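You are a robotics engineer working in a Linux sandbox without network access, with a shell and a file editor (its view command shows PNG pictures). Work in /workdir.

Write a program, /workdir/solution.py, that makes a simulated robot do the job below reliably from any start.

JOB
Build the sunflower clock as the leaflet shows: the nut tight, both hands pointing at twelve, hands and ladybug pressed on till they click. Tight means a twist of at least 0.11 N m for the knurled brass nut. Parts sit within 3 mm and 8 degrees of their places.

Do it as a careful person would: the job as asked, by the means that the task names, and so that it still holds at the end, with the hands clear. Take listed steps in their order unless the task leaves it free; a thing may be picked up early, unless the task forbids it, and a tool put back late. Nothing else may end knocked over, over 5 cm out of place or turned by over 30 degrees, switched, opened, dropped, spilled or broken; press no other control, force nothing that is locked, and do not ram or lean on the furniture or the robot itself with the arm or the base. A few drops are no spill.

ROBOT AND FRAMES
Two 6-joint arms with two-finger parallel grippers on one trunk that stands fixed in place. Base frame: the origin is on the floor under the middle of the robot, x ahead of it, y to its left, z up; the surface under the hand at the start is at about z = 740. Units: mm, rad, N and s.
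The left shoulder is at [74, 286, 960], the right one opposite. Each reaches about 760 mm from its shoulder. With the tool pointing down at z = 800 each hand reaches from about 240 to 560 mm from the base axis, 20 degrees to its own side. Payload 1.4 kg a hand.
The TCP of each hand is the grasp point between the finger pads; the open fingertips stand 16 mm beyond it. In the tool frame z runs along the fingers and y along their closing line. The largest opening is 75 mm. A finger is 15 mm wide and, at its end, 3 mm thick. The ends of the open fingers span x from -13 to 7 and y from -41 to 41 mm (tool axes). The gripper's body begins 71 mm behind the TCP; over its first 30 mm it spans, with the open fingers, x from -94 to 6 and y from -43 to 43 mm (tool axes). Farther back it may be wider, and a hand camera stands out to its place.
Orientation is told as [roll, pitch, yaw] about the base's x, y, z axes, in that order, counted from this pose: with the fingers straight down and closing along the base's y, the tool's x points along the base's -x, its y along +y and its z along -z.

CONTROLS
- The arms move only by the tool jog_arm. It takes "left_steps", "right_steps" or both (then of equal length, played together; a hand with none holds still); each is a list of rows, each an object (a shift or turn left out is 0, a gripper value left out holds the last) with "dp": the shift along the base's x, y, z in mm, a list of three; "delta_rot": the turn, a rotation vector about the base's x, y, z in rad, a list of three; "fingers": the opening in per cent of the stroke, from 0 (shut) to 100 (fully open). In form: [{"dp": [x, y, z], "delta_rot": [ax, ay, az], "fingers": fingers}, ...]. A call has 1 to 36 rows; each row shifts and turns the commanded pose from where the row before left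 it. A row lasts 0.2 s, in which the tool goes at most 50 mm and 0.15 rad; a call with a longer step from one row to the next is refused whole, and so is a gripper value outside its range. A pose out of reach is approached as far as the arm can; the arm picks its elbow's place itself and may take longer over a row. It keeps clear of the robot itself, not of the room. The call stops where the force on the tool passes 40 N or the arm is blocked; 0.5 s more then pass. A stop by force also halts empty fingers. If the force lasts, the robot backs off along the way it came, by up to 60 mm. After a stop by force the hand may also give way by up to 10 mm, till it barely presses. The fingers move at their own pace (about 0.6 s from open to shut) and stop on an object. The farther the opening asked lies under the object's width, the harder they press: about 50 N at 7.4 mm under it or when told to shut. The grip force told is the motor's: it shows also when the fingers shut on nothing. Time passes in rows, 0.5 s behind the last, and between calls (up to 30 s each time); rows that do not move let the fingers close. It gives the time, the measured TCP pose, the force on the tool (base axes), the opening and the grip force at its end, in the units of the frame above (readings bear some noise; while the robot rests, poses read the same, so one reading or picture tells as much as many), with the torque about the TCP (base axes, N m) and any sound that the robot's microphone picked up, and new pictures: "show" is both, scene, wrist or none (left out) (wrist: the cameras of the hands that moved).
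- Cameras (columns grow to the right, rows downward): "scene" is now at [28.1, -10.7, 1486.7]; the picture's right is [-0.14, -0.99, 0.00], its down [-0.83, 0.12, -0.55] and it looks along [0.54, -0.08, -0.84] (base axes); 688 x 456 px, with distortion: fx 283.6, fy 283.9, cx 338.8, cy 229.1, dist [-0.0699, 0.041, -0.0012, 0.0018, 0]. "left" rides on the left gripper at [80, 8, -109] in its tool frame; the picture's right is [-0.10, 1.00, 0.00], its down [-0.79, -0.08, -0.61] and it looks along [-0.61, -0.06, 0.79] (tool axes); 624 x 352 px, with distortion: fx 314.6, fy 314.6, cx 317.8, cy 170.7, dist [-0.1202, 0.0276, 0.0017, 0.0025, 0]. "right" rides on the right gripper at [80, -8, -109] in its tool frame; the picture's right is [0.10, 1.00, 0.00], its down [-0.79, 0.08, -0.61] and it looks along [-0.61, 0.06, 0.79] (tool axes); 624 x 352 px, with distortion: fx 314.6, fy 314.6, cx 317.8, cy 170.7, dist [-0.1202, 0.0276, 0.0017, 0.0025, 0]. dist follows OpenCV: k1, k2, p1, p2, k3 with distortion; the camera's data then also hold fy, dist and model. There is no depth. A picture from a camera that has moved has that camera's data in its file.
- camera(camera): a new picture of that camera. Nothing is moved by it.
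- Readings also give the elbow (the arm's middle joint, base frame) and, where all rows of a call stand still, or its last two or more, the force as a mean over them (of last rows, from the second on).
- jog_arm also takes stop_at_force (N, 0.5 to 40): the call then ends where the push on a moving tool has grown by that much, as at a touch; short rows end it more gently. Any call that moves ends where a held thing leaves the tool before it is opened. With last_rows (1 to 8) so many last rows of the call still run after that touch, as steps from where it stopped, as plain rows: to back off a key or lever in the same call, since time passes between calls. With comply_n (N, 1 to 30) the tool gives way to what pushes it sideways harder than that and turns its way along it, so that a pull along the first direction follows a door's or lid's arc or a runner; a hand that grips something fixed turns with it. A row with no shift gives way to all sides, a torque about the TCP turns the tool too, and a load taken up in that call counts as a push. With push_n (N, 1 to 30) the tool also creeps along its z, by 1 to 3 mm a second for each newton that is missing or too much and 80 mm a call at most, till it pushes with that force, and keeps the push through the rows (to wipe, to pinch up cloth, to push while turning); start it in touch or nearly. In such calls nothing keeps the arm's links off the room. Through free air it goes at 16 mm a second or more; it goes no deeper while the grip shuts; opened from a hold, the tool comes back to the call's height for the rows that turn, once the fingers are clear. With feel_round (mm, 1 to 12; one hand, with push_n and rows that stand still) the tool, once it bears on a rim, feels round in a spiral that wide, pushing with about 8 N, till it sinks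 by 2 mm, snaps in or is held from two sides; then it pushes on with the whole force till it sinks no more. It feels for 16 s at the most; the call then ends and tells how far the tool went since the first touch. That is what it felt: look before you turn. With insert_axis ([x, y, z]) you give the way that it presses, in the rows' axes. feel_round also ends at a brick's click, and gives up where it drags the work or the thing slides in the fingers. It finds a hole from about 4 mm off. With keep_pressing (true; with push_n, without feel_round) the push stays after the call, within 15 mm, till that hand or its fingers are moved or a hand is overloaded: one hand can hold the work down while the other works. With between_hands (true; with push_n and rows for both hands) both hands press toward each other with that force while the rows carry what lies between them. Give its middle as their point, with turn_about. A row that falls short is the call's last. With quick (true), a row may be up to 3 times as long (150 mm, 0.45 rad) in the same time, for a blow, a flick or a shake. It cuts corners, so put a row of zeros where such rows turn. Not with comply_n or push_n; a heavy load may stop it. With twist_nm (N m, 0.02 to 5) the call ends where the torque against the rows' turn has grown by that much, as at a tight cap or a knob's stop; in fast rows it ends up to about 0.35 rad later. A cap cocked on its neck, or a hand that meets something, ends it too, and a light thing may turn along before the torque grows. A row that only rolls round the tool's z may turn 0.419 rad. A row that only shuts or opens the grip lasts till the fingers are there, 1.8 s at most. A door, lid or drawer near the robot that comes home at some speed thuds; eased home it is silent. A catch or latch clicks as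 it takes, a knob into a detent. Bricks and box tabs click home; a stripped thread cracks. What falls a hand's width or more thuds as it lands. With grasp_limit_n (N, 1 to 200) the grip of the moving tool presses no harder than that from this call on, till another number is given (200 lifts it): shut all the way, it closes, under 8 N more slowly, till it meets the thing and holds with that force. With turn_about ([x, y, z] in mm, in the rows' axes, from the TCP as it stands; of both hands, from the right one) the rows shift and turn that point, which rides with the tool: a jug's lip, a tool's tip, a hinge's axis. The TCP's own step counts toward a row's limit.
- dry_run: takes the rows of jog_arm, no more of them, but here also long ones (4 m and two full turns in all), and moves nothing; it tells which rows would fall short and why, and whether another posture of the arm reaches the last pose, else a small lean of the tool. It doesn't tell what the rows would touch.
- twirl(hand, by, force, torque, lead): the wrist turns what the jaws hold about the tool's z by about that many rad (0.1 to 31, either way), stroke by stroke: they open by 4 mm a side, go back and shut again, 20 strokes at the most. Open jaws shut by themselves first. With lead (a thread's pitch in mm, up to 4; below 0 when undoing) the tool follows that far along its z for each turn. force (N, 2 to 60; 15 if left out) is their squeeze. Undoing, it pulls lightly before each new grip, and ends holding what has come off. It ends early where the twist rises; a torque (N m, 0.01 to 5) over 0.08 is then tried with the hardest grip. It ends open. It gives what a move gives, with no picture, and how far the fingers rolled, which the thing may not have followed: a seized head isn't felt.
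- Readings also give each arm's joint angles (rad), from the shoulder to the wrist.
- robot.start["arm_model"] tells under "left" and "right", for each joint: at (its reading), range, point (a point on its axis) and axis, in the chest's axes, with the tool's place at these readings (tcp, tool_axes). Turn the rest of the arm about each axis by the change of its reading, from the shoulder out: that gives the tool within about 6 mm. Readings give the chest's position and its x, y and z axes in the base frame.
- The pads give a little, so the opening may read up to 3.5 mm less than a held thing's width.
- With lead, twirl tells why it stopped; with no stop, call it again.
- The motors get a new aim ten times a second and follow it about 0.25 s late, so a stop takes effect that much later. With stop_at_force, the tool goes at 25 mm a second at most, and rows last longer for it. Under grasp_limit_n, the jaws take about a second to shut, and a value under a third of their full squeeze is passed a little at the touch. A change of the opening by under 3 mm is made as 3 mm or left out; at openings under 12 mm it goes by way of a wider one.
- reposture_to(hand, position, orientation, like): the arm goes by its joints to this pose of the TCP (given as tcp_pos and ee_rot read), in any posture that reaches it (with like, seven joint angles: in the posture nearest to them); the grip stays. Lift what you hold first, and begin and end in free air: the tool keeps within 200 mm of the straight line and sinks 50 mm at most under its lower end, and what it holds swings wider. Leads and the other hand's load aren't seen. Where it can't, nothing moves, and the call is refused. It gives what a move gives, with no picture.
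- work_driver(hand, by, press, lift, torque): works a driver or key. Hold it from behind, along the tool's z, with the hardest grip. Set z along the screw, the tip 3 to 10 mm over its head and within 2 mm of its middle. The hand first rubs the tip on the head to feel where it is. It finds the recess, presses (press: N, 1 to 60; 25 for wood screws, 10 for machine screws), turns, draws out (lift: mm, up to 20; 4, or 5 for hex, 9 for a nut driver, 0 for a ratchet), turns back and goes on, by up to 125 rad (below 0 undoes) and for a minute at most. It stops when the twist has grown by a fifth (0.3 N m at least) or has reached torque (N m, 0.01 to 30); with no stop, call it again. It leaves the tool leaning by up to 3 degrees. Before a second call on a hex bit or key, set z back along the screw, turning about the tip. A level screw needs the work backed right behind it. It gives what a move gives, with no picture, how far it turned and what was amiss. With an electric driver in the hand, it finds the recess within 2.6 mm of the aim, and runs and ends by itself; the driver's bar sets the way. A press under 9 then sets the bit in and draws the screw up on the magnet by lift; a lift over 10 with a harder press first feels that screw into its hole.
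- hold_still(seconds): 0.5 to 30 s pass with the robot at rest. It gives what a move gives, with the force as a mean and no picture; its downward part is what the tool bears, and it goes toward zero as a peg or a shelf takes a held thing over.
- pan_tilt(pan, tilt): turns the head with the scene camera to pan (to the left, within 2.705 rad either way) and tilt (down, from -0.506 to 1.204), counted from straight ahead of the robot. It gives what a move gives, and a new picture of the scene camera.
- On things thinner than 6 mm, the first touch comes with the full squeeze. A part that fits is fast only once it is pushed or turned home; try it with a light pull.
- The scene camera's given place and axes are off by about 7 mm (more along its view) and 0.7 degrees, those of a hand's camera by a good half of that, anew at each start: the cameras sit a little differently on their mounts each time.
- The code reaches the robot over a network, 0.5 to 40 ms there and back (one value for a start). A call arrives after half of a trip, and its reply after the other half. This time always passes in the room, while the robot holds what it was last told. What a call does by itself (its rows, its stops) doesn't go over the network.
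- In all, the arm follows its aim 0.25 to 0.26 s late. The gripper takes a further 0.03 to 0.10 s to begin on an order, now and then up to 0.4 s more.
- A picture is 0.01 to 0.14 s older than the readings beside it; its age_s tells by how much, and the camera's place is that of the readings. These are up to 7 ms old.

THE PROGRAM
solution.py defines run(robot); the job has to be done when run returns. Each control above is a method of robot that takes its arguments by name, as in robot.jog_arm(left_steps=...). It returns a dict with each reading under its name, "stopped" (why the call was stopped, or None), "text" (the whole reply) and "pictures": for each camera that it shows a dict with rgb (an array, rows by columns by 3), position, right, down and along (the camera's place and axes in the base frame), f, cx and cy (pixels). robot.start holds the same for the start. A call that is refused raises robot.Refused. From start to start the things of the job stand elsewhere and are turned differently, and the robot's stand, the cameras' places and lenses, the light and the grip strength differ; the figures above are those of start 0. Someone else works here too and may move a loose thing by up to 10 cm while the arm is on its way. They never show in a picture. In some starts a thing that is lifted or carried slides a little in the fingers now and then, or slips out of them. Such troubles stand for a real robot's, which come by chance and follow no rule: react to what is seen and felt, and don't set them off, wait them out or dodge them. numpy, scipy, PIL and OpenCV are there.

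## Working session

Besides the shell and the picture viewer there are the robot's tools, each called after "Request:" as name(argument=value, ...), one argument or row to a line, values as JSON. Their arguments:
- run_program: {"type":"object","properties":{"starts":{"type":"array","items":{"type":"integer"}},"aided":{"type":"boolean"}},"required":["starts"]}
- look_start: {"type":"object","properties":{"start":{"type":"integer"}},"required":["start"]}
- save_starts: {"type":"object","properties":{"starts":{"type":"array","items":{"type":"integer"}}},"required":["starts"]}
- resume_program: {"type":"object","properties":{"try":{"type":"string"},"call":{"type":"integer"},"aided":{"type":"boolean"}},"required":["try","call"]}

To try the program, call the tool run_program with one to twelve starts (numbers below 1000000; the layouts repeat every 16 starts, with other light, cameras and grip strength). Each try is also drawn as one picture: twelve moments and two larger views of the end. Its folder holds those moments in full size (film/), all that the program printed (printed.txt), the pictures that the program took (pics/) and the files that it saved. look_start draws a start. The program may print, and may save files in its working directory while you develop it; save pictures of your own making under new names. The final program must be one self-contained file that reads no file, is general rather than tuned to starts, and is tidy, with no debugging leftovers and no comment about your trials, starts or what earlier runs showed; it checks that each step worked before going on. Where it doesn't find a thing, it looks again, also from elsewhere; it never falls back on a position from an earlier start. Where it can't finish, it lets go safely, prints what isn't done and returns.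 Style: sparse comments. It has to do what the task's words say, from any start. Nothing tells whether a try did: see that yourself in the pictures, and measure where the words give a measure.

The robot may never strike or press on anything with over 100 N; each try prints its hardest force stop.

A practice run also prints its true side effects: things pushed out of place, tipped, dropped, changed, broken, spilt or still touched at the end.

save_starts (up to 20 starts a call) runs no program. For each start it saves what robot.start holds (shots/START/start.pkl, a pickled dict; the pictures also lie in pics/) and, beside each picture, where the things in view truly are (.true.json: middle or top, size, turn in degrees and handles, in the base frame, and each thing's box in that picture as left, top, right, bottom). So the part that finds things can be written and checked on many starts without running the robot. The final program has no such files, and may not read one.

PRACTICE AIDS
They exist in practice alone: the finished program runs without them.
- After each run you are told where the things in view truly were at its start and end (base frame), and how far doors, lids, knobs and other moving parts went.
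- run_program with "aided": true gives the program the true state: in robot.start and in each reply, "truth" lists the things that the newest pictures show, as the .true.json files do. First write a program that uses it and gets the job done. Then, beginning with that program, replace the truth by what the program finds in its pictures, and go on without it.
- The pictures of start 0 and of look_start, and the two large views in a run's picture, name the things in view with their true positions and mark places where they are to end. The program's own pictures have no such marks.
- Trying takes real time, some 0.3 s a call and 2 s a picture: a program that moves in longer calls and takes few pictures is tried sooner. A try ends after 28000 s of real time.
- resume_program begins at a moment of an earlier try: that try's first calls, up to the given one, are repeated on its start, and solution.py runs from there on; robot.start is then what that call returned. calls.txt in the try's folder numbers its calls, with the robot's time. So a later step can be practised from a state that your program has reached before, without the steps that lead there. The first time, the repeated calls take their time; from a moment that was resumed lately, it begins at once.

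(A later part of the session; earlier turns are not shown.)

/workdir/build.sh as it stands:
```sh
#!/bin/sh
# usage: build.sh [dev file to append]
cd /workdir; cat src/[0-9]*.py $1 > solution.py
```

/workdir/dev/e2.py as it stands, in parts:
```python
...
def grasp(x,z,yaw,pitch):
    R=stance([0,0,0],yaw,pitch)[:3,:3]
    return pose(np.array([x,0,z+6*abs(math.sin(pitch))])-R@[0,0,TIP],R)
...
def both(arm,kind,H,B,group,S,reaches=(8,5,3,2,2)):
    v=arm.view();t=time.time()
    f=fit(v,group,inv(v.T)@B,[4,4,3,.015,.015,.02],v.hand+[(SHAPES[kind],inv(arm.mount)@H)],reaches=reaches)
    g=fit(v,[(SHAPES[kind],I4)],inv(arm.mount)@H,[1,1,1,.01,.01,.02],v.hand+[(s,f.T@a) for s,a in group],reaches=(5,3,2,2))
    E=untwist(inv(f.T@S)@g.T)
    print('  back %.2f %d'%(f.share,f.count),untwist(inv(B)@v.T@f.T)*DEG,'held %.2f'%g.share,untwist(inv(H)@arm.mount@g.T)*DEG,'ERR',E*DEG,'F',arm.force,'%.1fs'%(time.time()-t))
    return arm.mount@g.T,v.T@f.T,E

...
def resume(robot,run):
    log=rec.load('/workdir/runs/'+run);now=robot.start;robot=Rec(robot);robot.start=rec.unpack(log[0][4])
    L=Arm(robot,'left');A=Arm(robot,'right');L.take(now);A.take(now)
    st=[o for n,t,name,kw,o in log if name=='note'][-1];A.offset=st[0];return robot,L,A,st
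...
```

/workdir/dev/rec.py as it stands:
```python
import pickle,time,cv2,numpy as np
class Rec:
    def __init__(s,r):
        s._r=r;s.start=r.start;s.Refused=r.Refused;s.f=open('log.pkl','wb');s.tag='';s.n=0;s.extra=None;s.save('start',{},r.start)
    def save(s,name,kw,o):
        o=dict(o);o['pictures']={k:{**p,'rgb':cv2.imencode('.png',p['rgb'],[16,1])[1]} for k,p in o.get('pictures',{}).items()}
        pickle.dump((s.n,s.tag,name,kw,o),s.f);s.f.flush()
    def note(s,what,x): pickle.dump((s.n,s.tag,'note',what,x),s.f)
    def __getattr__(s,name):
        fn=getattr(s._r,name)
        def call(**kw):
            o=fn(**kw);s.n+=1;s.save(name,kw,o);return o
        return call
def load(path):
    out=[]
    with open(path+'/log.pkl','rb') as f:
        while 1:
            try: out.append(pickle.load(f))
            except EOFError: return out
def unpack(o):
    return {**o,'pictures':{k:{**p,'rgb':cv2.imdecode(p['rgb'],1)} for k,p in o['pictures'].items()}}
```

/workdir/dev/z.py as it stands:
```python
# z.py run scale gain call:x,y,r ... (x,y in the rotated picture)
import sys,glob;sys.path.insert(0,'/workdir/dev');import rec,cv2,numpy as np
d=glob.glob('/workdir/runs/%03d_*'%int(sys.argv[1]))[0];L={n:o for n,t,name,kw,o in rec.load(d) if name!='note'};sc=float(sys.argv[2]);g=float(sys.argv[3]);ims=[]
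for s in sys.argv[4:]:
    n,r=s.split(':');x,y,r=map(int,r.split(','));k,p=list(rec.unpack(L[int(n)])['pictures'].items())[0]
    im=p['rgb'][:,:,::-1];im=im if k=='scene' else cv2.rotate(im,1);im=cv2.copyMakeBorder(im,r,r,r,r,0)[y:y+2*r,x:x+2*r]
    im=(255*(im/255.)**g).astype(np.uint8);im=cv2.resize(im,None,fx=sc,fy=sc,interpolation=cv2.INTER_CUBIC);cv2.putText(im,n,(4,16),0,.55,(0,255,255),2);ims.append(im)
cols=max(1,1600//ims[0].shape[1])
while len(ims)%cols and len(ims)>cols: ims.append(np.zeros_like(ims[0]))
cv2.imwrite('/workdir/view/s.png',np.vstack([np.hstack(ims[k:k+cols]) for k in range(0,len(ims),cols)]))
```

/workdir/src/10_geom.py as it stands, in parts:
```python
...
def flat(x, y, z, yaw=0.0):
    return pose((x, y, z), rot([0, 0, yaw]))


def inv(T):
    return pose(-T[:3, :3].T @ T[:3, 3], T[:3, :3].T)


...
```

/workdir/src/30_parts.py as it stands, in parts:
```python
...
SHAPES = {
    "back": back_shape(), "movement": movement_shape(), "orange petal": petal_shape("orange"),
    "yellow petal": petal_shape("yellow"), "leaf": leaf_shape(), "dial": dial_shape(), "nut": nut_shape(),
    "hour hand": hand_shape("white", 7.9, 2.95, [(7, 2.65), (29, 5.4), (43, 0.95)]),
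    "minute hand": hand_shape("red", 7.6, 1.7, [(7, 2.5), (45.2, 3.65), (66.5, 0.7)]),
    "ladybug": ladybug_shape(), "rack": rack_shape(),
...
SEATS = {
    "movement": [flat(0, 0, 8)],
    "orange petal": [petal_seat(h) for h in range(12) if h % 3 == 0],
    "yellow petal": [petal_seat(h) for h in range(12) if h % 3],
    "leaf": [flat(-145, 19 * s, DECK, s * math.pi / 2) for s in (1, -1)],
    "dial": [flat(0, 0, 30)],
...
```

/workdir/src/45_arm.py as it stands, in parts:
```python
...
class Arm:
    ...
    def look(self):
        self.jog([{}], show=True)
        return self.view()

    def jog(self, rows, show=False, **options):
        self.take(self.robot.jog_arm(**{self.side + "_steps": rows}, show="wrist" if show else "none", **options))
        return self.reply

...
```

```bash
cd /workdir && cat dev/x.py && cat rec.py && cat v.py && cat dev/sh.py dev/z.py
```

```text
import sys,time;sys.path.insert(0,'/workdir/dev');from rec import Rec
np.set_printoptions(precision=2,suppress=True,linewidth=170)
DEG=np.array([1,1,1,57.3,57.3,57.3]);I4=np.eye(4)
def level(T,z): return flat(T[0,3],T[1,3],z,heading(T))
def truth(reply):
    out=[]
    for t in reply['truth']:
        n=t['name'];c=t['centre'];y=math.radians(t['yaw'])
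        k=[k for k in ('back','movement','orange petal','yellow petal','leaf','dial') if k in n][0]
        if k=='back': T=flat(c[0],c[1],740,y+math.pi/2)@flat(48.5,0,0)
        elif k in('movement','dial'): T=flat(c[0],c[1],740+24*(k=='dial'),y+math.pi/2)
        else: T=flat(c[0],c[1],740,y)@flat(-24 if k=='leaf' else -21.5,0,0)
        out.append((k,T))
    return out
def aimed(arm,tgt,yaw,pitch,dist,roll=0,off=0.15):
    T=stance([0,0,0],yaw,pitch,roll);a=np.arctan2(0.61,0.79)-off
    T[:3,3]=np.array(tgt)-T[:3,:3]@np.array([-np.sin(a),0,np.cos(a)])*dist-T[:3,:3]@arm.mount[:3,3];return T
def calibrate(arm,B):
    obs=[];c=B[:3,3];az=math.atan2(*(c-arm.chain.base)[1::-1])
    for yaw,pitch,dist in((0,-.3,290),(-.9,-.2,260),(0,0.1,230),(1.0,-.2,260),(0,-.55,260)):
        T=aimed(arm,c,az+yaw,pitch,dist)
        if arm.slack(T)<.02: print('skip');continue
        arm.swing(T,show=True);v=arm.view()
        f=fit(v,[(SHAPES['back'],I4)],inv(v.T)@B,[20,20,20,.1,.1,.1],v.hand,reaches=(30,20,14,10,8,5,3,2,2))
        print('%.2f %d'%(f.share,f.count),untwist(inv(B)@v.T@f.T)*DEG)
        if not f.good(): continue
        obs.append((arm.joints-arm.offset,arm.mount@f.T))
        sig=np.r_[[.03]*6,10,10,.1]
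        def res(x): return np.r_[np.concatenate([untwist(inv(B0@flat(x[6],x[7],0,x[8]))@arm.chain.fk(q+x[:6])@T)/[1.5,1.5,.8,.004,.004,.004] for q,T in obs]),x/sig]
        if len(obs)==1: B0=B
        r=least_squares(res,np.zeros(9),x_scale=sig);arm.offset=r.x[:6];B=B0@flat(r.x[6],r.x[7],0,r.x[8])
    print(arm.offset*1e3,r.x[6:],r.cost);return B
def grasp(x,z,yaw,pitch):
    R=stance([0,0,0],yaw,pitch)[:3,:3]
    return pose(np.array([x,0,z+6*abs(math.sin(pitch))])-R@[0,0,TIP],R)
def up(T,h): return flat(0,0,h)@T
def see(arm,kind,T,z=740,reaches=(12,8,5,3,2,2),sig=[8,8,3,.01,.01,.2]):
    v=arm.view();f=fit(v,[(SHAPES[kind],I4)],inv(v.T)@T,sig,v.hand,reaches=reaches)
    print(' see %s %.2f %d'%(kind,f.share,f.count),untwist(inv(T)@v.T@f.T)*DEG,'z %.1f'%((v.T@f.T)[2,3]-z))
    return v.T@f.T
def inhand(arm,kind,H,others=()):
    v=arm.view();f=fit(v,[(SHAPES[kind],I4)],inv(arm.mount)@H,[2,2,2,.03,.03,.05],v.hand+list(others),reaches=(8,5,3,2,2))
    print(' hand %.2f %d'%(f.share,f.count),untwist(inv(H)@arm.mount@f.T)*DEG,'w',arm.width,'F',arm.force)
    return arm.mount@f.T
def pick(arm,kind,T,G,w,z=740,hs=(45,18,0)):
    arm.swing(up(T@G,90),opening=w+20)
    for h in hs:
        arm.line(up(T@G,h),show=True);T=see(arm,kind,T,z)
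    print(' off',untwist(inv(T@G)@arm.T)*DEG)
    H=inv(arm.T)@T;arm.grip(w-12,show=True);H=inhand(arm,kind,H)
    arm.line(up(arm.T,70),show=True);return inhand(arm,kind,H)
def both(arm,kind,H,B,group,S,reaches=(8,5,3,2,2)):
    v=arm.view();t=time.time()
    f=fit(v,group,inv(v.T)@B,[4,4,3,.015,.015,.02],v.hand+[(SHAPES[kind],inv(arm.mount)@H)],reaches=reaches)
    g=fit(v,[(SHAPES[kind],I4)],inv(arm.mount)@H,[1,1,1,.01,.01,.02],v.hand+[(s,f.T@a) for s,a in group],reaches=(5,3,2,2))
    E=untwist(inv(f.T@S)@g.T)
    print('  back %.2f %d'%(f.share,f.count),untwist(inv(B)@v.T@f.T)*DEG,'held %.2f'%g.share,untwist(inv(H)@arm.mount@g.T)*DEG,'ERR',E*DEG,'F',arm.force,'%.1fs'%(time.time()-t))
    return arm.mount@g.T,v.T@f.T,E

def choose(arm,T,S,x,z,yaws,pitches=(0,-.2,-.35,-.5)):
    best=None
    for p in pitches:
        for y in yaws:
            G=grasp(x,z,y,p);s=min(arm.slack(up(P@G,h)) for P in(T,S) for h in(0,70))
            if best is None or min(s,.15)+.1*p>best[0]: best=(min(s,.15)+.1*p,y,p,s,G)
    print('choose',best[1:4]);return best[4]
def say(r,side='right'): print('   >',{k:v for k,v in r.items() if k not in('pictures','truth','text') and not any(w in k for w in('left' if side=='right' else 'right','chest','head','elbow','joint'))})
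def servo(A,kind,H,B,group,S,h,tol=.5,n=5):
    for i in range(n):
        A.line(up(B@S@inv(H),h),step=10,show=True);H,B,E=both(A,kind,H,B,group,S)
        if norm(E[:2])<tol: break
    return H,B
def lower(A,kind,H,B,group,S,hs,**kw):
    for h in hs:
        A.line(up(B@S@inv(H),h),step=2,show=True,free=False,**kw);H,B,E=both(A,kind,H,B,group,S)
        if A.reply['stopped'] or 'sound' in A.reply['text']: say(A.reply)
    return H,B
def release(A,kind,B,S,w):
    A.grip(w,show=True);see(A,kind,B@S,(B@S)[2,3]);A.line(up(A.T,40),show=True);see(A,kind,B@S,(B@S)[2,3]);A.line(up(A.T,50))
import rec
def resume(robot,run):
    log=rec.load('/workdir/runs/'+run);now=robot.start;robot=Rec(robot);robot.start=rec.unpack(log[0][4])
    L=Arm(robot,'left');A=Arm(robot,'right');L.take(now);A.take(now)
    st=[o for n,t,name,kw,o in log if name=='note'][-1];A.offset=st[0];return robot,L,A,st
def tr(r,*names): print('   truth',[(t['name'][-8:],t['centre'],t['yaw'],t['tilt'],t['foot_top_z']) for t in r.get('truth',[]) if any(n in t['name'] for n in names)])
def arc(A,P,a,dz=0,step=.14,**kw):
    """P: frame on the axis; from the pose A should have (P@G) turn by a"""
    C,T=P;n=math.ceil(abs(a)/step)
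    return A.follow([A.chain.ik(C@flat(0,0,dz*s,a*s)@inv(C)@T) for s in np.arange(1,n+1)/n],**kw)
def seeback(A,B,group):
    v=A.view();f=fit(v,group,inv(v.T)@B,[4,4,3,.015,.015,.03],v.hand);print('  back %.2f %d'%(f.share,f.count),untwist(inv(B)@v.T@f.T)*DEG,'tool',untwist(inv(v.T@f.T)@A.T)[:3]);return v.T@f.T
def nutz(A,B,z):
    v=A.view();f=fit(v,[(SHAPES['nut'],I4)],inv(v.T)@B@flat(0,0,z),[.5,.5,3,.005,.005,.005],v.hand+[(SHAPES['movement'],inv(v.T)@B@flat(0,0,8))],reaches=(5,3,2,2));E=untwist(inv(B)@v.T@f.T);print('  nut %.2f %d'%(f.share,f.count),E[:3]);return E[2]
BASE=None
def extra(r): return {k:v for k,v in r.items() if not any(k.startswith(w) for w in('left_','right_','chest','head','pictures','truth','text','stopped')) and k!='t' and 'allow' not in k}
def pressing(A,kind,H,B,group,S,forces):
    f0=0
    for f in forces:
        T=A.T;E=inv(B@S)@T@H;goal=B@S@flat(0,0,max(0,E[2,3]-2))@inv(H)
        A.follow([A.chain.ik(goal)]*6,free=False,push=np.r_[np.linspace(f0,f,5)[1:],f,f],show=True);f0=f
        print(' press',f,extra(A.reply),A.reply['stopped'],'M',A.reply['right_moment']);H,B,E=both(A,kind,H,B,group,S)
    A.follow([A.chain.ik(B@S@flat(0,0,E[2])@inv(H))]*4,free=False,push=np.linspace(f0,0,5)[1:],show=True);H,B,E=both(A,kind,H,B,group,S)
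    return H,Bcat: rec.py: No such file or directory
```

```bash
cd /workdir && cat dev/rec.py && cat dev/v.py && cat dev/sh.py dev/z.py && tail -n 30 dev/e2.py && ls shots/0 shots/0/pics runs runs/016_start4
```

```text
import pickle,time,cv2,numpy as np
class Rec:
    def __init__(s,r):
        s._r=r;s.start=r.start;s.Refused=r.Refused;s.f=open('log.pkl','wb');s.tag='';s.n=0;s.extra=None;s.save('start',{},r.start)
    def save(s,name,kw,o):
        o=dict(o);o['pictures']={k:{**p,'rgb':cv2.imencode('.png',p['rgb'],[16,1])[1]} for k,p in o.get('pictures',{}).items()}
        pickle.dump((s.n,s.tag,name,kw,o),s.f);s.f.flush()
    def note(s,what,x): pickle.dump((s.n,s.tag,'note',what,x),s.f)
    def __getattr__(s,name):
        fn=getattr(s._r,name)
        def call(**kw):
            o=fn(**kw);s.n+=1;s.save(name,kw,o);return o
        return call
def load(path):
    out=[]
    with open(path+'/log.pkl','rb') as f:
        while 1:
            try: out.append(pickle.load(f))
            except EOFError: return out
def unpack(o):
    return {**o,'pictures':{k:{**p,'rgb':cv2.imdecode(p['rgb'],1)} for k,p in o['pictures'].items()}}
import glob,pickle,json,sys,os
for f in sorted(glob.glob('/workdir/src/[0-9]*.py')): exec(compile(open(f).read(),f,'exec'))
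np.set_printoptions(precision=2,suppress=True,linewidth=170)
def draw(view,things,others=(),sc=2,im=None,col=(255,0,255)):
    if im is None: im=cv2.resize(view.raw[:,:,::-1],None,fx=sc,fy=sc,interpolation=cv2.INTER_CUBIC)
    for i,(s,T) in enumerate(things):
        rest=[t for j,t in enumerate(things) if j!=i]+list(others)
        idx=outline(view,s,T,rest)[0]
        for u in view.pixels(apply(T,s.points[idx])):
            cv2.circle(im,tuple((((u+.5)*sc-.5)*16).astype(int)),14,col,-1,cv2.LINE_AA,4)
    return im
def tile(ims,cols,out,flip=True):
    ims=[cv2.rotate(i,1) if flip else i for i in ims]
    h=max(i.shape[0] for i in ims);w=max(i.shape[1] for i in ims)
    ims=[cv2.copyMakeBorder(i,0,h-i.shape[0],0,w-i.shape[1],0) for i in ims]
    while len(ims)%cols: ims.append(np.zeros_like(ims[0]))
    cv2.imwrite('/workdir/view/'+out,np.vstack([np.hstack(ims[k:k+cols]) for k in range(0,len(ims),cols)]))
def toolT(o,h): return pose(o[h+'_tcp_pos'],Rotation.from_euler('xyz',o[h+'_ee_rot']).as_matrix()@DOWN)
def topview(view,z,x0,x1,y0,y1,ppm=6,F=np.eye(4)):
    xs=np.arange(x0,x1,1/ppm);ys=np.arange(y1,y0,-1/ppm)
    P=np.stack(np.broadcast_arrays(xs[None],ys[:,None],z),-1)
    uv=view.project(apply(F,P)).astype(np.float32)
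    im=cv2.remap(view.raw[:,:,::-1],uv[...,0],uv[...,1],cv2.INTER_CUBIC)
    for x in range(int(np.ceil(x0/10))*10,int(x1),10):
        cv2.line(im,(int((x-x0)*ppm),0),(int((x-x0)*ppm),im.shape[0]),(255,255,0) if x else (255,0,255),1); cv2.putText(im,str(x),(int((x-x0)*ppm)+1,12),0,.4,(255,0,0),1)
    for y in range(int(np.ceil(y0/10))*10,int(y1),10):
        cv2.line(im,(0,int((y1-y)*ppm)),(im.shape[1],int((y1-y)*ppm)),(255,255,0) if y else (255,0,255),1); cv2.putText(im,str(y),(1,int((y1-y)*ppm)-2),0,.4,(255,0,0),1)
    return im
def bundle(fn,p,free,views,Ts,sig=None,others=None,reaches=(8,5,3,2,2),shared=None,psig=3.0,step=2.0,verbose=True):
    """Ts: object pose in each camera. shared: None -> each pose free; else one common correction (sigma list)."""
    p=dict(p);p0=dict(p);Ts=[T.copy() for T in Ts];T0=[T.copy() for T in Ts]
    mk=lambda q:(lambda r:Shape(*r,step=step) if isinstance(r,tuple) else Shape(r,step=step))(fn(q))
    sig=np.array([20,20,20,.1,.1,.1] if sig is None else sig)
    n=len(views);nf=len(free)
    for reach in reaches:
        S=mk(p);D=[]
        for k in free:
            q=dict(p);q[k]+=0.02;S2=mk(q);e=S.edge
            D.append((S2.a[e]+(S2.b-S2.a)[e]*S.t-S.points)/0.02)
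        rows=[]
        N=nf+6*n+6
        for i,(v,T) in enumerate(zip(views,Ts)):
            idx,nr,inn,out,w=outline(v,S,T,others[i] if others else [])
            if len(idx)<4: continue
            P=S.points[idx];uv=v.pixels(apply(T,P));off,st=edges_near(v,uv,nr,inn,out,reach)
            here=(uv*nr).sum(1);J=np.zeros((len(P),N))
            for j in range(nf): J[:,j]=((v.pixels(apply(T,P+.01*D[j][idx]))*nr).sum(1)-here)/.01
            for j,d in enumerate(np.diag([1e-2]*3+[1e-4]*3)):
                J[:,nf+6*i+j]=J[:,N-6+j]=((v.pixels(apply(T@twist(d),P))*nr).sum(1)-here)/d.sum()
            rows.append((J,off,w*st))
        J,r,w0=(np.concatenate(x) for x in zip(*rows))
        firm=np.r_[np.full(nf,1/psig**2),np.tile(1/sig**2,n),1/np.array(shared if shared is not None else [1e-6]*6)**2]
        cur=np.r_[[p[k]-p0[k] for k in free],np.concatenate([untwist(inv(a)@b) for a,b in zip(T0,Ts)]),np.zeros(6)]
        x=np.zeros(N)
        for sc in np.maximum(.5,reach*np.array([.6,.4,.25,.2,.2])):
            m=r-J@x;w=w0/(1+(m/sc)**2)**2/max(1,sc)**2
            H=J.T@(J*w[:,None])+np.diag(firm)
            x=np.linalg.solve(H,J.T@(w*r)-firm*cur)
        for j,k in enumerate(free): p[k]+=x[j]
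        Ts=[T@twist(x[nf+6*i:nf+6*i+6]+x[-6:]) for i,T in enumerate(Ts)]
        T0=[T@twist(x[-6:]) for T in T0]
    m=r-J@x;sd=np.sqrt(np.diag(np.linalg.inv(H)))
    if verbose:
        print('inliers %.2f rms %.2f'%((w0*(abs(m)<1)).sum()/w0.sum(),np.sqrt(np.average(m[abs(m)<1]**2,weights=w0[abs(m)<1]))))
        print('  '.join('%s=%.2f(%.2f)'%(k,p[k],sd[j]) for j,k in enumerate(free)))
    return p,Ts,mk(p)
def bundle2(fn,p,free,views,Ts,group,keys,sig,reaches=(8,5,3,2,2),psig=3.0,step=2.0,others=None,freef=False):
    """fn(p,key)->solids. Ts: pose per group (camera frame)."""
    p=dict(p);p0=dict(p);Ts=[T.copy() for T in Ts];T0=[T.copy() for T in Ts]
    mk=lambda q,key:(lambda r:Shape(*r,step=step) if isinstance(r,tuple) else Shape(r,step=step))(fn(q,key))
    sig=np.array(sig,float);n=len(Ts);nf=len(free);N=nf+6*n+1
    for reach in reaches:
        SS={}
        for key in set(keys):
            S=mk(p,key);D=[]
            for k in free:
                q=dict(p);q[k]+=0.02;S2=mk(q,key);e=S.edge
                D.append((S2.a[e]+(S2.b-S2.a)[e]*S.t-S.points)/0.02)
            SS[key]=S,D
        rows=[]
        for m,(v,i,key) in enumerate(zip(views,group,keys)):
            S,D=SS[key];T=Ts[i]
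            idx,nr,inn,out,w=outline(v,S,T,others[m] if others else [])
            if len(idx)<4: continue
            P=S.points[idx];uv=v.pixels(apply(T,P));off,st=edges_near(v,uv,nr,inn,out,reach)
            here=(uv*nr).sum(1);J=np.zeros((len(P),N))
            for j in range(nf): J[:,j]=((v.pixels(apply(T,P+.01*D[j][idx]))*nr).sum(1)-here)/.01
            for j,d in enumerate(np.diag([1e-2]*3+[1e-4]*3)):
                J[:,nf+6*i+j]=((v.pixels(apply(T@twist(d),P))*nr).sum(1)-here)/d.sum()
            J[:,-1]=((uv-v.K[:2,2])*nr).sum(1)
            rows.append((J,off,w*st))
        J,r,w0=(np.concatenate(x) for x in zip(*rows))
        firm=np.r_[np.full(nf,1/psig**2),np.tile(1/sig**2,n),1 if freef else 1e16]
        cur=np.r_[[p[k]-p0[k] for k in free],np.concatenate([untwist(inv(a)@b) for a,b in zip(T0,Ts)]),0]
        x=np.zeros(N)
        for sc in np.maximum(.5,reach*np.array([.6,.4,.25,.2,.2])):
            m=r-J@x;w=w0/(1+(m/sc)**2)**2/max(1,sc)**2
            H=J.T@(J*w[:,None])+np.diag(firm)
            x=np.linalg.solve(H,J.T@(w*r)-firm*cur)
        for j,k in enumerate(free): p[k]+=x[j]
        Ts=[T@twist(x[nf+6*i:nf+6*i+6]) for i,T in enumerate(Ts)]
        for v in views: v.K[0,0]*=1+x[-1];v.K[1,1]*=1+x[-1]
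    m=r-J@x;sd=np.sqrt(np.diag(np.linalg.inv(H)))
    print('inliers %.2f rms %.2f'%((w0*(abs(m)<1)).sum()/w0.sum(),np.sqrt(np.average(m[abs(m)<1]**2,weights=w0[abs(m)<1]))),'f',views[0].K[0,0],sd[-1]*314)
    print(', '.join('%s=%.2f(%.2f)'%(k,p[k],sd[j]) for j,k in enumerate(free)))
    return p,Ts,{k:mk(p,k) for k in set(keys)}
def mount(h):
    s=1 if h=='left' else -1
    R=np.array([[-.097*s,-.788,-.608],[.9953,-.077*s,-.0595*s],[0,-.611,.7917]]);u,_,vt=np.linalg.svd(R)
    return pose([80,8*s,-109],u@vt)
DEG=np.array([1,1,1,57.3,57.3,57.3])
def calib_mount(start,h):
    v=View(start['pictures'][h]);S=gripper(h,75.0)
    f=fit(v,[(S,np.eye(4))],inv(mount(h)),[6,4,6,.005,.005,.005],[],reaches=(30,25,15,10,8,5,3,2))
    return inv(f.T)
def getview(o,h,M):
    v=View(o['pictures'][h],toolT(o,h)@M);v.hand=[(gripper(h,round(o[h+'_width'],1)),inv(M))];v.o=o;v.side=h
    return v
def plot(series,title='',size=(520,400)):
    im=np.full((size[1],size[0],3),255,np.uint8)
    X=np.concatenate([np.ravel(s[0]) for s in series]);Y=np.concatenate([np.ravel(s[1]) for s in series])
    x0,x1,y0,y1=X.min(),X.max()+1e-9,Y.min(),Y.max()+1e-9
    px=lambda x,y:(int(55+(x-x0)/(x1-x0)*(size[0]-65)),int(size[1]-25-(y-y0)/(y1-y0)*(size[1]-45)))
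    def ticks(a,b):
        s=10**np.floor(np.log10((b-a)/3));s*=1 if (b-a)/s<9 else 2 if (b-a)/s<18 else 5
        return np.arange(np.ceil(a/s),b/s)*s
    for x in ticks(x0,x1): cv2.line(im,px(x,y0),px(x,y1),(220,220,220));cv2.putText(im,'%.3g'%x,(px(x,y0)[0]-12,size[1]-8),0,.38,(0,0,0))
    for y in ticks(y0,y1): cv2.line(im,px(x0,y),px(x1,y),(220,220,220));cv2.putText(im,'%.3g'%y,(2,px(x0,y)[1]+4),0,.38,(0,0,0))
    for s,c in zip(series,[(200,0,0),(0,0,220),(0,150,0),(0,0,0),(200,0,200),(0,160,200)]*5):
        P=[px(x,y) for x,y in zip(*s[:2])]
        if len(s)<3: cv2.polylines(im,[np.array(P)],False,c,1,cv2.LINE_AA)
        for q in P: cv2.circle(im,q,2,c,-1)
    cv2.putText(im,title,(60,14),0,.5,(0,0,0));return im
# sh.py run first last [step] [cols] [scale]: tile the pictures of calls
import sys,glob;sys.path.insert(0,'/workdir/dev');import rec,cv2,numpy as np
d=glob.glob('/workdir/runs/%03d_*'%int(sys.argv[1]))[0];L=rec.load(d)
spec=sys.argv[2];cols=int(sys.argv[3]) if len(sys.argv)>3 else 3;sc=float(sys.argv[4]) if len(sys.argv)>4 else 1
want=set()
for s in spec.split(','):
    a=list(map(int,s.split(':')));want|=set(range(a[0],a[1]+1,*a[2:])) if len(a)>1 else {a[0]}
ims=[]
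for n,tag,name,kw,o in L:
    if name=='note' or n not in want: continue
    for k,p in rec.unpack(o)['pictures'].items():
        im=p['rgb'][:,:,::-1].copy()
        if k!='scene': im=cv2.rotate(im,1)
        if len(sys.argv)>5 and k!='scene': im=im[int(sys.argv[5]):,130:494]
        im=cv2.resize(im,None,fx=sc,fy=sc,interpolation=cv2.INTER_CUBIC if sc>1 else cv2.INTER_AREA)
        cv2.putText(im,'%d %s %s'%(n,k[0],tag),(4,16),0,.55,(0,255,255),2);ims.append(im)
h=max(i.shape[0] for i in ims);w=max(i.shape[1] for i in ims)
ims=[cv2.copyMakeBorder(i,0,h-i.shape[0],0,w-i.shape[1],0) for i in ims]
while len(ims)%cols: ims.append(np.zeros_like(ims[0]))
cv2.imwrite('/workdir/view/s.png',np.vstack([np.hstack(ims[k:k+cols]) for k in range(0,len(ims),cols)]))
# z.py run scale gain call:x,y,r ... (x,y in the rotated picture)
import sys,glob;sys.path.insert(0,'/workdir/dev');import rec,cv2,numpy as np
d=glob.glob('/workdir/runs/%03d_*'%int(sys.argv[1]))[0];L={n:o for n,t,name,kw,o in rec.load(d) if name!='note'};sc=float(sys.argv[2]);g=float(sys.argv[3]);ims=[]
for s in sys.argv[4:]:
    n,r=s.split(':');x,y,r=map(int,r.split(','));k,p=list(rec.unpack(L[int(n)])['pictures'].items())[0]
    im=p['rgb'][:,:,::-1];im=im if k=='scene' else cv2.rotate(im,1);im=cv2.copyMakeBorder(im,r,r,r,r,0)[y:y+2*r,x:x+2*r]
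    im=(255*(im/255.)**g).astype(np.uint8);im=cv2.resize(im,None,fx=sc,fy=sc,interpolation=cv2.INTER_CUBIC);cv2.putText(im,n,(4,16),0,.55,(0,255,255),2);ims.append(im)
cols=max(1,1600//ims[0].shape[1])
while len(ims)%cols and len(ims)>cols: ims.append(np.zeros_like(ims[0]))
cv2.imwrite('/workdir/view/s.png',np.vstack([np.hstack(ims[k:k+cols]) for k in range(0,len(ims),cols)]))
    C,T=P;n=math.ceil(abs(a)/step)
    return A.follow([A.chain.ik(C@flat(0,0,dz*s,a*s)@inv(C)@T) for s in np.arange(1,n+1)/n],**kw)
def seeback(A,B,group):
    v=A.view();f=fit(v,group,inv(v.T)@B,[4,4,3,.015,.015,.03],v.hand);print('  back %.2f %d'%(f.share,f.count),untwist(inv(B)@v.T@f.T)*DEG,'tool',untwist(inv(v.T@f.T)@A.T)[:3]);return v.T@f.T
def nutz(A,B,z):
    v=A.view();f=fit(v,[(SHAPES['nut'],I4)],inv(v.T)@B@flat(0,0,z),[.5,.5,3,.005,.005,.005],v.hand+[(SHAPES['movement'],inv(v.T)@B@flat(0,0,8))],reaches=(5,3,2,2));E=untwist(inv(B)@v.T@f.T);print('  nut %.2f %d'%(f.share,f.count),E[:3]);return E[2]
BASE=None
def extra(r): return {k:v for k,v in r.items() if not any(k.startswith(w) for w in('left_','right_','chest','head','pictures','truth','text','stopped')) and k!='t' and 'allow' not in k}
def pressing(A,kind,H,B,group,S,forces):
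    f0=0
    for f in forces:
        T=A.T;E=inv(B@S)@T@H;goal=B@S@flat(0,0,max(0,E[2,3]-2))@inv(H)
        A.follow([A.chain.ik(goal)]*6,free=False,push=np.r_[np.linspace(f0,f,5)[1:],f,f],show=True);f0=f
        print(' press',f,extra(A.reply),A.reply['stopped'],'M',A.reply['right_moment']);H,B,E=both(A,kind,H,B,group,S)
    A.follow([A.chain.ik(B@S@flat(0,0,E[2])@inv(H))]*4,free=False,push=np.linspace(f0,0,5)[1:],show=True);H,B,E=both(A,kind,H,B,group,S)
    return H,B
def run(robot):
    robot,L,A,(_,H,B,_)=resume(robot,'012_start4');kind='nut';B=flat(423,-49,740,math.radians(2));rad=math.radians
    group=[(SHAPES['back'],I4),(SHAPES['movement'],SEATS['movement'][0]),(SHAPES['dial'],flat(0,0,31)),(SHAPES['leaf'],SEATS['leaf'][1])]
    A.jog([{'dp':[0,0,4]}]*3+[{'delta_rot':[0,0,.03]}]);A.grip(40);A.line(up(A.T,40),show=True);B=seeback(A,B,group);nutz(A,B,46);A.line(up(A.T,30))
    group.append((SHAPES['nut'],flat(0,0,46)));R=flat(315,-351,740,rad(-85))
    for kind,T,top in(('hour hand',R@flat(0,0,18),9.5),('minute hand',R@flat(0,42,18),7.5)):
        robot.tag=kind;S=SEATS[kind][0];G=grasp(0,1.5,0,0)
        H=pick(A,kind,T,G,16,758);A.line(up(A.T,30));A.swing(up(B@S@inv(H),60))
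        H,B=servo(A,kind,H,B,group,S,28,2,2);H,B=servo(A,kind,H,B,group,S,top+3,.7);H,B=lower(A,kind,H,B,group,S,(top-2,))
        H,B=pressing(A,kind,H,B,group,S,(2,4,7,10,14,18,23));release(A,kind,B,S,30);group.append((SHAPES[kind],S))
    robot.tag=kind='ladybug';T=flat(555,-98,740,rad(185));S=SEATS[kind][0]@flat(0,0,0,rad(250));G=choose(A,T,B@S,0,1.5,[math.pi],(0,-.2,-.3))
    H=pick(A,kind,T,G,21);A.line(up(A.T,30));A.swing(up(B@S@inv(H),90));top=7.5
    H,B=servo(A,kind,H,B,group,S,28,2,2);H,B=servo(A,kind,H,B,group,S,top+3,.7);H,B=lower(A,kind,H,B,group,S,(top-2,))
    H,B=pressing(A,kind,H,B,group,S,(2,4,7,10,14,18,23));release(A,kind,B,S,34)
runs:
002_start1
003_start5
004_start4
005_start4
006_start4
007_start4
008_start4
009_start4
010_start4
011_start4
012_start4
013_start4
014_start4
015_start4
016_start4

runs/016_start4:
calls.txt
film
film.png
log.pkl
pics
printed.txt
solution.py

shots/0:
pics
start.pkl

shots/0/pics:
000_left.json
000_left.png
000_left.true.json
000_right.json
000_right.png
000_right.true.json
000_scene.json
000_scene.png
000_scene.true.json
```

View /workdir/start0/pics/000_scene.png

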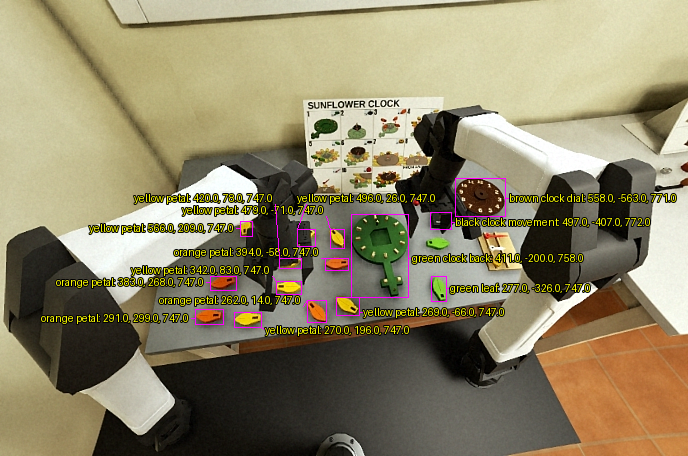

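```bash
cd /workdir && cat runs/016_start4/printed.txt | cut -c1-230
```

```text
  back 0.78 131 [ 0.97  2.67  2.24 -0.2  -0.14 -0.11] tool [  1.61  -3.03 100.76]
  nut 0.69 59 [-0.17  0.09 47.46]
 see hour hand 0.91 87 [-3.88  2.12  1.69 -0.03 -0.08  0.51] z 1.7
 see hour hand 0.92 82 [-0.02 -0.26  0.08 -0.05 -0.04 -0.04] z 1.8
 see hour hand 0.68 57 [-0.32  0.36 -0.57 -0.03  0.09 -0.06] z 1.2
 off [ 0.81 -0.51 -0.73 -0.09 -0.02 -0.43]
 hand 0.63 42 [ 1.47 -0.7   1.54  0.12 -0.27  2.34] w 14.7 F [-1.16 -0.09  0.97]
 hand 0.13 9 [-0.43 -0.45 -0.21  0.06  0.   -0.14] w 14.7 F [ 0.4  0.5 -1.3]
  back 0.73 156 [-0.62  0.44 -0.88 -0.22  0.31 -0.19] held 0.59 [ 0.25  0.47  0.28 -0.02 -0.07  0.1 ] ERR [-1.11 -0.38 27.93  0.31 -0.12  0.62] F [0.6 0.  1. ] 0.2s
  back 0.76 147 [ 0.44  0.18 -0.41  0.08 -0.09 -0.04] held 0.59 [-0.15  0.03  0.22 -0.   -0.14 -0.14] ERR [-0.14 -0.1  16.35  0.06 -0.28  0.28] F [0.3 0.1 1.2] 0.1s
  back 0.75 134 [-0.21  0.01 -0.11  0.13  0.07  0.02] held 0.60 [-0.12 -0.02  0.25 -0.   -0.09 -0.03] ERR [-1.   -0.2  11.61 -0.02 -0.03  0.08] F [-1.5 -0.8  2.3] 0.2s
 press 2 {} None M [-0.03, 0.01, 0.0]
  back 0.72 129 [ 0.22  0.25 -0.12  0.16 -0.11  0.02] held 0.60 [-0.09  0.02  0.15  0.   -0.02 -0.06] ERR [-1.24  0.1  11.41  0.34  0.41 -0.23] F [-0.02  0.75  3.44] 0.1s
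 press 4 {} None M [0.05, -0.01, 0.0]
  back 0.74 122 [ 0.18 -0.63  0.23 -0.13  0.01 -0.18] held 0.51 [ 0.05 -0.01 -0.01  0.01  0.1   0.02] ERR [-1.49  0.17  4.85  0.19  0.55  0.14] F [1.74 1.05 5.36] 0.1s
 press 7 {} None M [0.01, 0.05, 0.01]
  back 0.74 122 [ 0.05 -0.42 -0.47 -0.   -0.07 -0.11] held 0.52 [-0.01 -0.03  0.09  0.01  0.02  0.08] ERR [-1.45  0.24  4.93  0.37  0.18  0.34] F [-0.58  0.07  6.05] 0.1s
 press 10 {} None M [0.04, 0.0, 0.02]
  back 0.75 122 [ 0.24 -0.26 -0.49 -0.06  0.08 -0.05] held 0.52 [-0.03 -0.04  0.06  0.    0.03  0.08] ERR [-1.48  0.32  4.86  0.15  0.3   0.06] F [-0.66 -0.27 11.35] 0.2s
 press 14 {'heard': 'snap'} None M [0.05, -0.13, -0.01]
  back 0.74 123 [-0.16 -0.49 -0.7  -0.11 -0.11  0.01] held 0.52 [-0.02 -0.02  0.03  0.    0.04  0.06] ERR [-1.59  0.37  3.98  0.16  0.63  0.17] F [ 1.29  0.86 17.22] 0.2s
 press 18 {} None M [0.03, 0.02, 0.02]
  back 0.74 122 [-0.12  0.07 -0.39 -0.08  0.05 -0.03] held 0.51 [-0.05 -0.    0.04  0.01  0.05  0.03] ERR [-1.67  0.25  4.03  0.47  0.28  0.2 ] F [-1.04 -0.31 18.02] 0.2s
 press 23 {} None M [0.06, -0.05, 0.0]
  back 0.75 123 [-0.56  0.02 -1.19 -0.04  0.06  0.07] held 0.49 [-0.02  0.03  0.02  0.01  0.06  0.04] ERR [-1.66  0.28  4.02  0.4   0.39  0.14] F [-0.75 -0.65 24.95] 0.1s
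  back 0.75 123 [ 0.93  1.46  3.49  0.34 -0.17  0.07] held 0.54 [ 0.01  0.02 -0.01  0.    0.07 -0.06] ERR [-1.71  0.35  4.06  0.35  0.57  0.05] F [0.7 0.7 5. ] 0.2s
 see hour hand 0.50 40 [-0.93  0.18  2.2  -0.   -0.07  0.13] z 2.2
 see hour hand 0.87 80 [-1.6   0.17  4.42 -0.03 -0.13  0.38] z 4.4
 see minute hand 0.95 112 [-3.5   3.18  0.72 -0.01 -0.02  0.61] z 0.7
 see minute hand 1.00 107 [-0.31  0.23 -0.04 -0.01 -0.07 -0.18] z 0.7
 see minute hand 0.96 95 [-0.38  0.13 -0.27  0.01 -0.09 -0.  ] z 0.4
 off [ 0.8   0.44 -0.13  0.06  0.06 -0.35]
 hand 0.82 69 [ 0.87  0.35  1.03  0.24 -0.25  0.46] w 14.7 F [ 0.12 -0.35  0.57]
 hand 0.83 68 [ 0.33  0.05 -0.36  0.28 -0.04 -0.03] w 14.7 F [ 0.3 -0.8 -0.6]
  back 0.76 192 [-0.29 -0.24  0.05 -0.21  0.5   0.09] held 0.85 [-0.15  0.07  0.14  0.02 -0.07 -0.21] ERR [ 1.14  1.44 29.45  0.6  -0.88 -0.32] F [-0.8 -1.7 -0.2] 0.2s
  back 0.75 152 [ 0.01 -0.05  0.11  0.03  0.13 -0.36] held 0.85 [-0.09 -0.03  0.2   0.02 -0.08  0.05] ERR [-0.61  0.36 10.16  0.04 -0.2   0.48] F [0.1 0.6 0.5] 0.2s
  back 0.79 160 [-0.97  0.16  0.21 -0.13 -0.03  1.1 ] held 0.82 [ 0.   -0.1  -0.01 -0.02  0.04  0.06] ERR [-0.71 -3.24  9.08 -0.03  0.55 -0.94] F [-1.8 -0.5  0.3] 0.2s
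  back 0.78 157 [ 0.8  -0.35  0.01  0.11 -0.09 -0.6 ] held 0.83 [-0.05  0.08  0.15  0.04 -0.03 -0.02] ERR [-1.65  1.55 10.35  0.07  0.08  0.89] F [-1.7 -0.5  0. ] 0.2s
  back 0.73 151 [-0.18  0.59 -0.12  0.05  0.05 -0.48] held 0.84 [-0.08  0.    0.09  0.03  0.   -0.02] ERR [ 0.22  0.75 10.78  0.18 -0.13  0.83] F [-0.3  0.5 -0.5] 0.2s
  back 0.74 153 [-0.63 -0.44 -0.24 -0.02  0.06  0.1 ] held 0.86 [-0.02 -0.12  0.04 -0.01  0.02  0.11] ERR [ 1.06 -1.54 10.66  0.08  0.02 -0.37] F [2.7 2.6 0. ] 0.1s
  back 0.76 153 [ 0.72  0.97 -0.02  0.05 -0.11  0.17] held 0.82 [ 0.    0.04  0.    0.    0.01 -0.03] ERR [ 0.9  -1.44  9.2   0.14 -0.03 -0.57] F [0.5 0.  2.9] 0.2s
 press 2 {} None M [0.0, -0.04, -0.02]
  back 0.76 155 [ 0.04 -0.03 -0.4  -0.02 -0.    0.05] held 0.82 [ 0.01 -0.02 -0.01 -0.01  0.04 -0.  ] ERR [ 0.83 -1.26  9.26 -0.25 -0.23 -0.23] F [-0.55 -1.08  3.63] 0.2s
 press 4 {} None M [-0.04, 0.03, -0.02]
  back 0.74 150 [ 0.2   0.14 -0.09 -0.04 -0.07  0.01] held 0.83 [-0.    0.02  0.01  0.    0.04 -0.02] ERR [ 0.77 -1.23  9.36 -0.2  -0.24 -0.15] F [2.21 0.6  6.18] 0.2s
 press 7 {} None M [0.01, 0.04, -0.01]
  back 0.76 155 [-0.24 -0.18 -0.72 -0.12  0.02  0.05] held 0.83 [-0.01 -0.01  0.03 -0.    0.02  0.01] ERR [ 0.78 -1.23  9.4  -0.19 -0.24 -0.19] F [-0.51 -1.62  8.73] 0.2s
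 press 10 {} None M [-0.03, -0.02, -0.04]
  back 0.76 155 [ 0.08 -0.08 -0.45 -0.06 -0.03 -0.04] held 0.83 [ 0.01 -0.01 -0.    0.    0.01  0.02] ERR [ 0.76 -1.25  9.44 -0.25 -0.2  -0.08] F [ 1.69  0.03 12.93] 0.2s
 press 14 {} None M [0.01, -0.01, 0.02]
  back 0.76 155 [ 0.01 -0.23 -0.27 -0.06  0.04 -0.05] held 0.83 [-0.01 -0.02 -0.01  0.01  0.01  0.05] ERR [ 0.75 -1.21  9.4  -0.18 -0.39 -0.09] F [ 1.27  0.12 16.03] 0.2s
 press 18 {} None M [0.06, -0.05, -0.01]
  back 0.76 154 [ 0.02  0.02 -0.93 -0.06  0.03 -0.05] held 0.84 [ 0.   -0.01  0.01  0.    0.02 -0.  ] ERR [ 0.76 -1.24  9.42 -0.24 -0.23  0.01] F [-0.99 -1.21 19.52] 0.2s
 press 23 {} None M [0.02, -0.07, 0.02]
  back 0.75 154 [-0.06 -0.13 -0.54 -0.    0.    0.01] held 0.82 [-0.03  0.03  0.01 -0.01 -0.01 -0.02] ERR [ 0.7  -1.16  9.48 -0.24 -0.3  -0.01] F [ 0.49 -0.46 24.01] 0.2s
  back 0.75 152 [-0.22  1.54  3.25  0.33 -0.05 -0.02] held 0.82 [ 0.   -0.02  0.02  0.01  0.01  0.05] ERR [ 0.72 -1.23  9.49 -0.16 -0.24  0.12] F [2.5 1.  2.1] 0.2s
 see minute hand 0.05 4 [-1.21 -0.82 -0.21  0.   -0.    0.  ] z -0.2
 see minute hand 0.03 4 [-1.01 -1.21 -0.08  0.   -0.    0.  ] z -0.1
choose (3.141592653589793, -0.3, np.float64(0.1224538308163467))
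 see ladybug 0.70 37 [ 0.84 -1.19 -3.39 -0.01  0.02 -0.64] z -3.4
 see ladybug 0.64 34 [-0.57 -0.35  0.44 -0.01  0.02  1.96] z -2.9
 see ladybug 0.58 31 [ 0.78 -0.5   0.47 -0.03  0.    0.35] z -2.5
 off [-1.89  0.72 -1.29  0.04  0.09  0.35]
 hand 0.44 19 [ 0.78 -1.04 -0.34  0.01  0.05 -0.23] w 19.9 F [0.05 0.57 2.75]
 hand 0.51 21 [-0.32 -0.02 -0.42  0.16 -0.14 -0.5 ] w 19.9 F [ 0.3 -0.4 -1.4]
  back 0.53 237 [ 2.27  1.33 -0.79  1.   -0.56 -0.09] held 0.50 [ 0.22  0.15  0.04 -0.02  0.02 -0.08] ERR [ 2.55 -4.44 31.57 -0.44 -1.67  0.26] F [-0.6  0.1  0.6] 0.3s
  back 0.51 230 [-0.34  0.76 -0.02  0.04 -0.07  0.05] held 0.49 [ 0.02 -0.02  0.03 -0.02 -0.   -0.06] ERR [ 1.56  1.42 27.59  0.05 -0.22 -0.37] F [-0.5  1.2 -0.6] 0.2s
  back 0.55 209 [ 0.05  0.12  0.05  0.05  0.05 -0.03] held 0.47 [-0.1  -0.14 -0.03  0.   -0.01 -0.02] ERR [-0.59  0.15 11.56  0.21  0.43 -0.22] F [-1.1 -0.6  0.6] 0.2s
  back 0.54 195 [-0.26 -0.09 -0.15 -0.09 -0.08  0.1 ] held 0.51 [ 0.09  0.02 -0.12 -0.    0.01 -0.01] ERR [ 0.92 -0.47  6.32 -0.16 -0.08 -0.22] F [-2.2 -1.4  4.1] 0.3s
 press 2 {} None M [0.0, -0.02, 0.0]
  back 0.54 196 [ 0.06 -0.5  -0.24 -0.06 -0.   -0.13] held 0.49 [-0.11  0.01 -0.06 -0.    0.01  0.  ] ERR [ 1.03 -0.44  6.31 -0.13 -0.02 -0.2 ] F [-1.11 -0.99  5.83] 0.3s
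 press 4 {} None M [0.0, 0.04, 0.0]
  back 0.54 197 [-0.1  -0.06 -0.07 -0.05  0.    0.07] held 0.49 [-0.03 -0.03 -0.06  0.    0.    0.05] ERR [ 0.81 -0.49  6.23 -0.14  0.03 -0.18] F [-0.49 -0.64  9.46] 0.3s
 press 7 {} None M [0.04, 0.01, 0.02]
  back 0.53 190 [-0.25  0.01 -0.58 -0.03  0.14  0.09] held 0.51 [-0.04  0.03 -0.02 -0.01  0.01 -0.01] ERR [ 0.73 -0.53  6.17 -0.13 -0.11 -0.23] F [-1.01 -1.37 10.03] 0.2s
 press 10 {} None M [0.05, 0.01, 0.02]
  back 0.54 195 [-0.41 -0.17 -0.27  0.02  0.01 -0.04] held 0.49 [-0.04 -0.03 -0.04  0.01  0.01 -0.  ] ERR [ 0.68 -0.5   6.08 -0.16 -0.06 -0.24] F [-1.04 -1.09 14.8 ] 0.3s
 press 14 {} None M [0.06, 0.02, -0.02]
  back 0.54 195 [-0.35  0.15 -0.64 -0.04  0.04  0.01] held 0.48 [-0.05  0.02 -0.03  0.    0.01 -0.  ] ERR [ 0.82 -0.5   6.19 -0.25 -0.01 -0.15] F [-1.06 -0.73 20.13] 0.3s
 press 18 {} None M [0.11, 0.04, 0.01]
  back 0.54 195 [ 0.16 -0.61 -0.11 -0.2   0.01 -0.  ] held 0.48 [ 0.01 -0.02  0.14 -0.    0.02 -0.06] ERR [ 0.9  -0.51  6.2  -0.19  0.1  -0.15] F [-0.99 -1.74 22.68] 0.3s
 press 23 {} None M [-0.06, 0.03, -0.01]
  back 0.54 183 [-0.9  -0.76 -0.67 -0.11  0.1  -0.11] held 0.17 [ 0.21  0.25 -0.38 -0.    0.01 -0.  ] ERR [ 3.26 -0.39 -0.58 -0.05 -0.79  0.19] F [ 0.63  0.14 21.37] 0.3s
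  back 0.51 176 [ 1.65  2.18  2.49  0.45 -0.23  0.04] held 0.13 [-0.04  0.01 -0.01  0.01  0.    0.  ] ERR [ 2.79 -0.35 -0.81 -0.03 -0.37 -0.17] F [-1.3  0.1  0.8] 0.3s
 see ladybug 0.55 30 [ 0.76 -0.04  2.14 -0.01  0.    0.48] z 2.1
 see ladybug 0.53 28 [-1.95  0.14 -1.53  0.    0.02 -3.13] z -1.5
```

```bash
cd /workdir && python - <<'E'
import sys;sys.path.insert(0,'dev');import rec
L=rec.load('runs/016_start4')
for n,t,name,kw,o in L:
    if name!='note' and 26<=n<=66: print(n,t,name,len(kw.get('right_steps',[])),o['right_tcp_pos'],o['right_width'],list(o['pictures']))
E
sed -n '245,256p' runs/016_start4/calls.txt | cut -c1-200
```

```text
26 hour hand jog_arm 3 [420.8, -47.5, 900.2] 29.7 []
27 minute hand jog_arm 13 [355.0, -349.3, 868.5] 35.7 []
28 minute hand jog_arm 4 [354.7, -349.5, 820.9] 35.7 ['right']
29 minute hand jog_arm 4 [356.4, -343.9, 793.2] 35.7 ['right']
30 minute hand jog_arm 3 [357.8, -341.6, 775.3] 35.7 ['right']
31 minute hand jog_arm 3 [356.7, -341.4, 773.9] 14.7 ['right']
32 minute hand jog_arm 5 [355.7, -341.4, 843.1] 14.7 ['right']
33 minute hand jog_arm 3 [354.5, -341.0, 872.4] 14.7 []
34 minute hand jog_arm 13 [421.3, -45.7, 885.9] 14.7 []
35 minute hand jog_arm 6 [421.9, -44.2, 851.7] 14.7 ['right']
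36 minute hand jog_arm 4 [421.3, -46.4, 832.4] 14.7 ['right']
37 minute hand jog_arm 3 [421.3, -50.7, 831.6] 14.7 ['right']
38 minute hand jog_arm 3 [419.3, -44.4, 832.7] 14.7 ['right']
39 minute hand jog_arm 3 [422.6, -46.8, 832.9] 14.7 ['right']
40 minute hand jog_arm 3 [423.0, -49.3, 832.5] 14.7 ['right']
41 minute hand jog_arm 5 [421.8, -46.2, 831.0] 14.7 ['right']
42 minute hand jog_arm 7 [421.7, -45.9, 830.7] 14.7 ['right']
43 minute hand jog_arm 7 [421.7, -45.7, 830.7] 14.7 ['right']
44 minute hand jog_arm 7 [421.5, -45.7, 830.0] 14.7 ['right']
45 minute hand jog_arm 7 [421.5, -45.7, 829.6] 14.7 ['right']
46 minute hand jog_arm 7 [421.5, -45.8, 829.3] 14.7 ['right']
47 minute hand jog_arm 7 [421.6, -45.7, 828.4] 14.7 ['right']
48 minute hand jog_arm 7 [421.5, -45.8, 827.9] 14.7 ['right']
49 minute hand jog_arm 5 [421.5, -45.2, 831.1] 14.7 ['right']
50 minute hand jog_arm 3 [421.5, -43.7, 830.4] 29.7 ['right']
51 minute hand jog_arm 4 [421.4, -44.4, 868.6] 29.7 ['right']
52 minute hand jog_arm 3 [425.4, -41.9, 917.0] 29.7 []
53 ladybug jog_arm 5 [549.4, -100.9, 850.3] 40.6 []
54 ladybug jog_arm 4 [550.4, -96.4, 809.1] 40.6 ['right']
55 ladybug jog_arm 4 [546.4, -95.2, 771.5] 40.6 ['right']
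56 ladybug jog_arm 3 [549.8, -97.8, 757.8] 40.6 ['right']
57 ladybug jog_arm 3 [551.7, -99.8, 758.1] 19.9 ['right']
58 ladybug jog_arm 5 [549.4, -99.7, 818.1] 19.9 ['right']
59 ladybug jog_arm 3 [548.4, -99.1, 847.5] 19.9 []
60 ladybug jog_arm 12 [251.8, -51.4, 868.8] 19.9 []
61 ladybug jog_arm 9 [247.7, -51.7, 808.2] 19.9 ['right']
62 ladybug jog_arm 3 [254.2, -53.6, 803.9] 19.9 ['right']
63 ladybug jog_arm 4 [252.3, -50.0, 788.1] 19.9 ['right']
64 ladybug jog_arm 6 [251.7, -51.7, 782.6] 19.9 ['right']
65 ladybug jog_arm 7 [251.8, -52.1, 782.4] 19.9 ['right']
66 ladybug jog_arm 7 [251.9, -52.3, 782.3] 19.9 ['right']
245 433.5 s jog_arm
246 435.2 s jog_arm
247 436.7 s jog_arm
248 438.1 s jog_arm
249 439.5 s jog_arm
250 440.9 s jog_arm
251 442.2 s jog_arm
252 443.9 s jog_arm
253 446.1 s jog_arm
254 448.2 s jog_arm
255 450.5 s jog_arm
256 452.6 s jog_arm
```

```bash
cd /workdir && cat dev/x.py > dev/e2.py && cat >> dev/e2.py <<'E'
def run(robot):
    robot,L,A,(_,H,B,_)=resume(robot,'012_start4');B=flat(423,-49,740,math.radians(2));rad=math.radians
    group=[(SHAPES['back'],I4),(SHAPES['movement'],SEATS['movement'][0]),(SHAPES['dial'],flat(0,0,31)),(SHAPES['leaf'],SEATS['leaf'][1]),(SHAPES['nut'],flat(0,0,47))]
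    kind='minute hand';S=SEATS[kind][0];H=inv(grasp(0,1.5,0,0))
    A.look()
    for i in range(3): H,B,E=both(A,kind,H,B,group,S)
    r=A.jog([{}]*4,show=True,push_n=8,feel_round=3);print(r['text']);H,B,E=both(A,kind,H,B,group,S)
    r=A.jog([{}]*4,show=True,push_n=16);print(r['text']);H,B,E=both(A,kind,H,B,group,S)
E
./build.sh dev/e2.py
```

```text
(no output)
```

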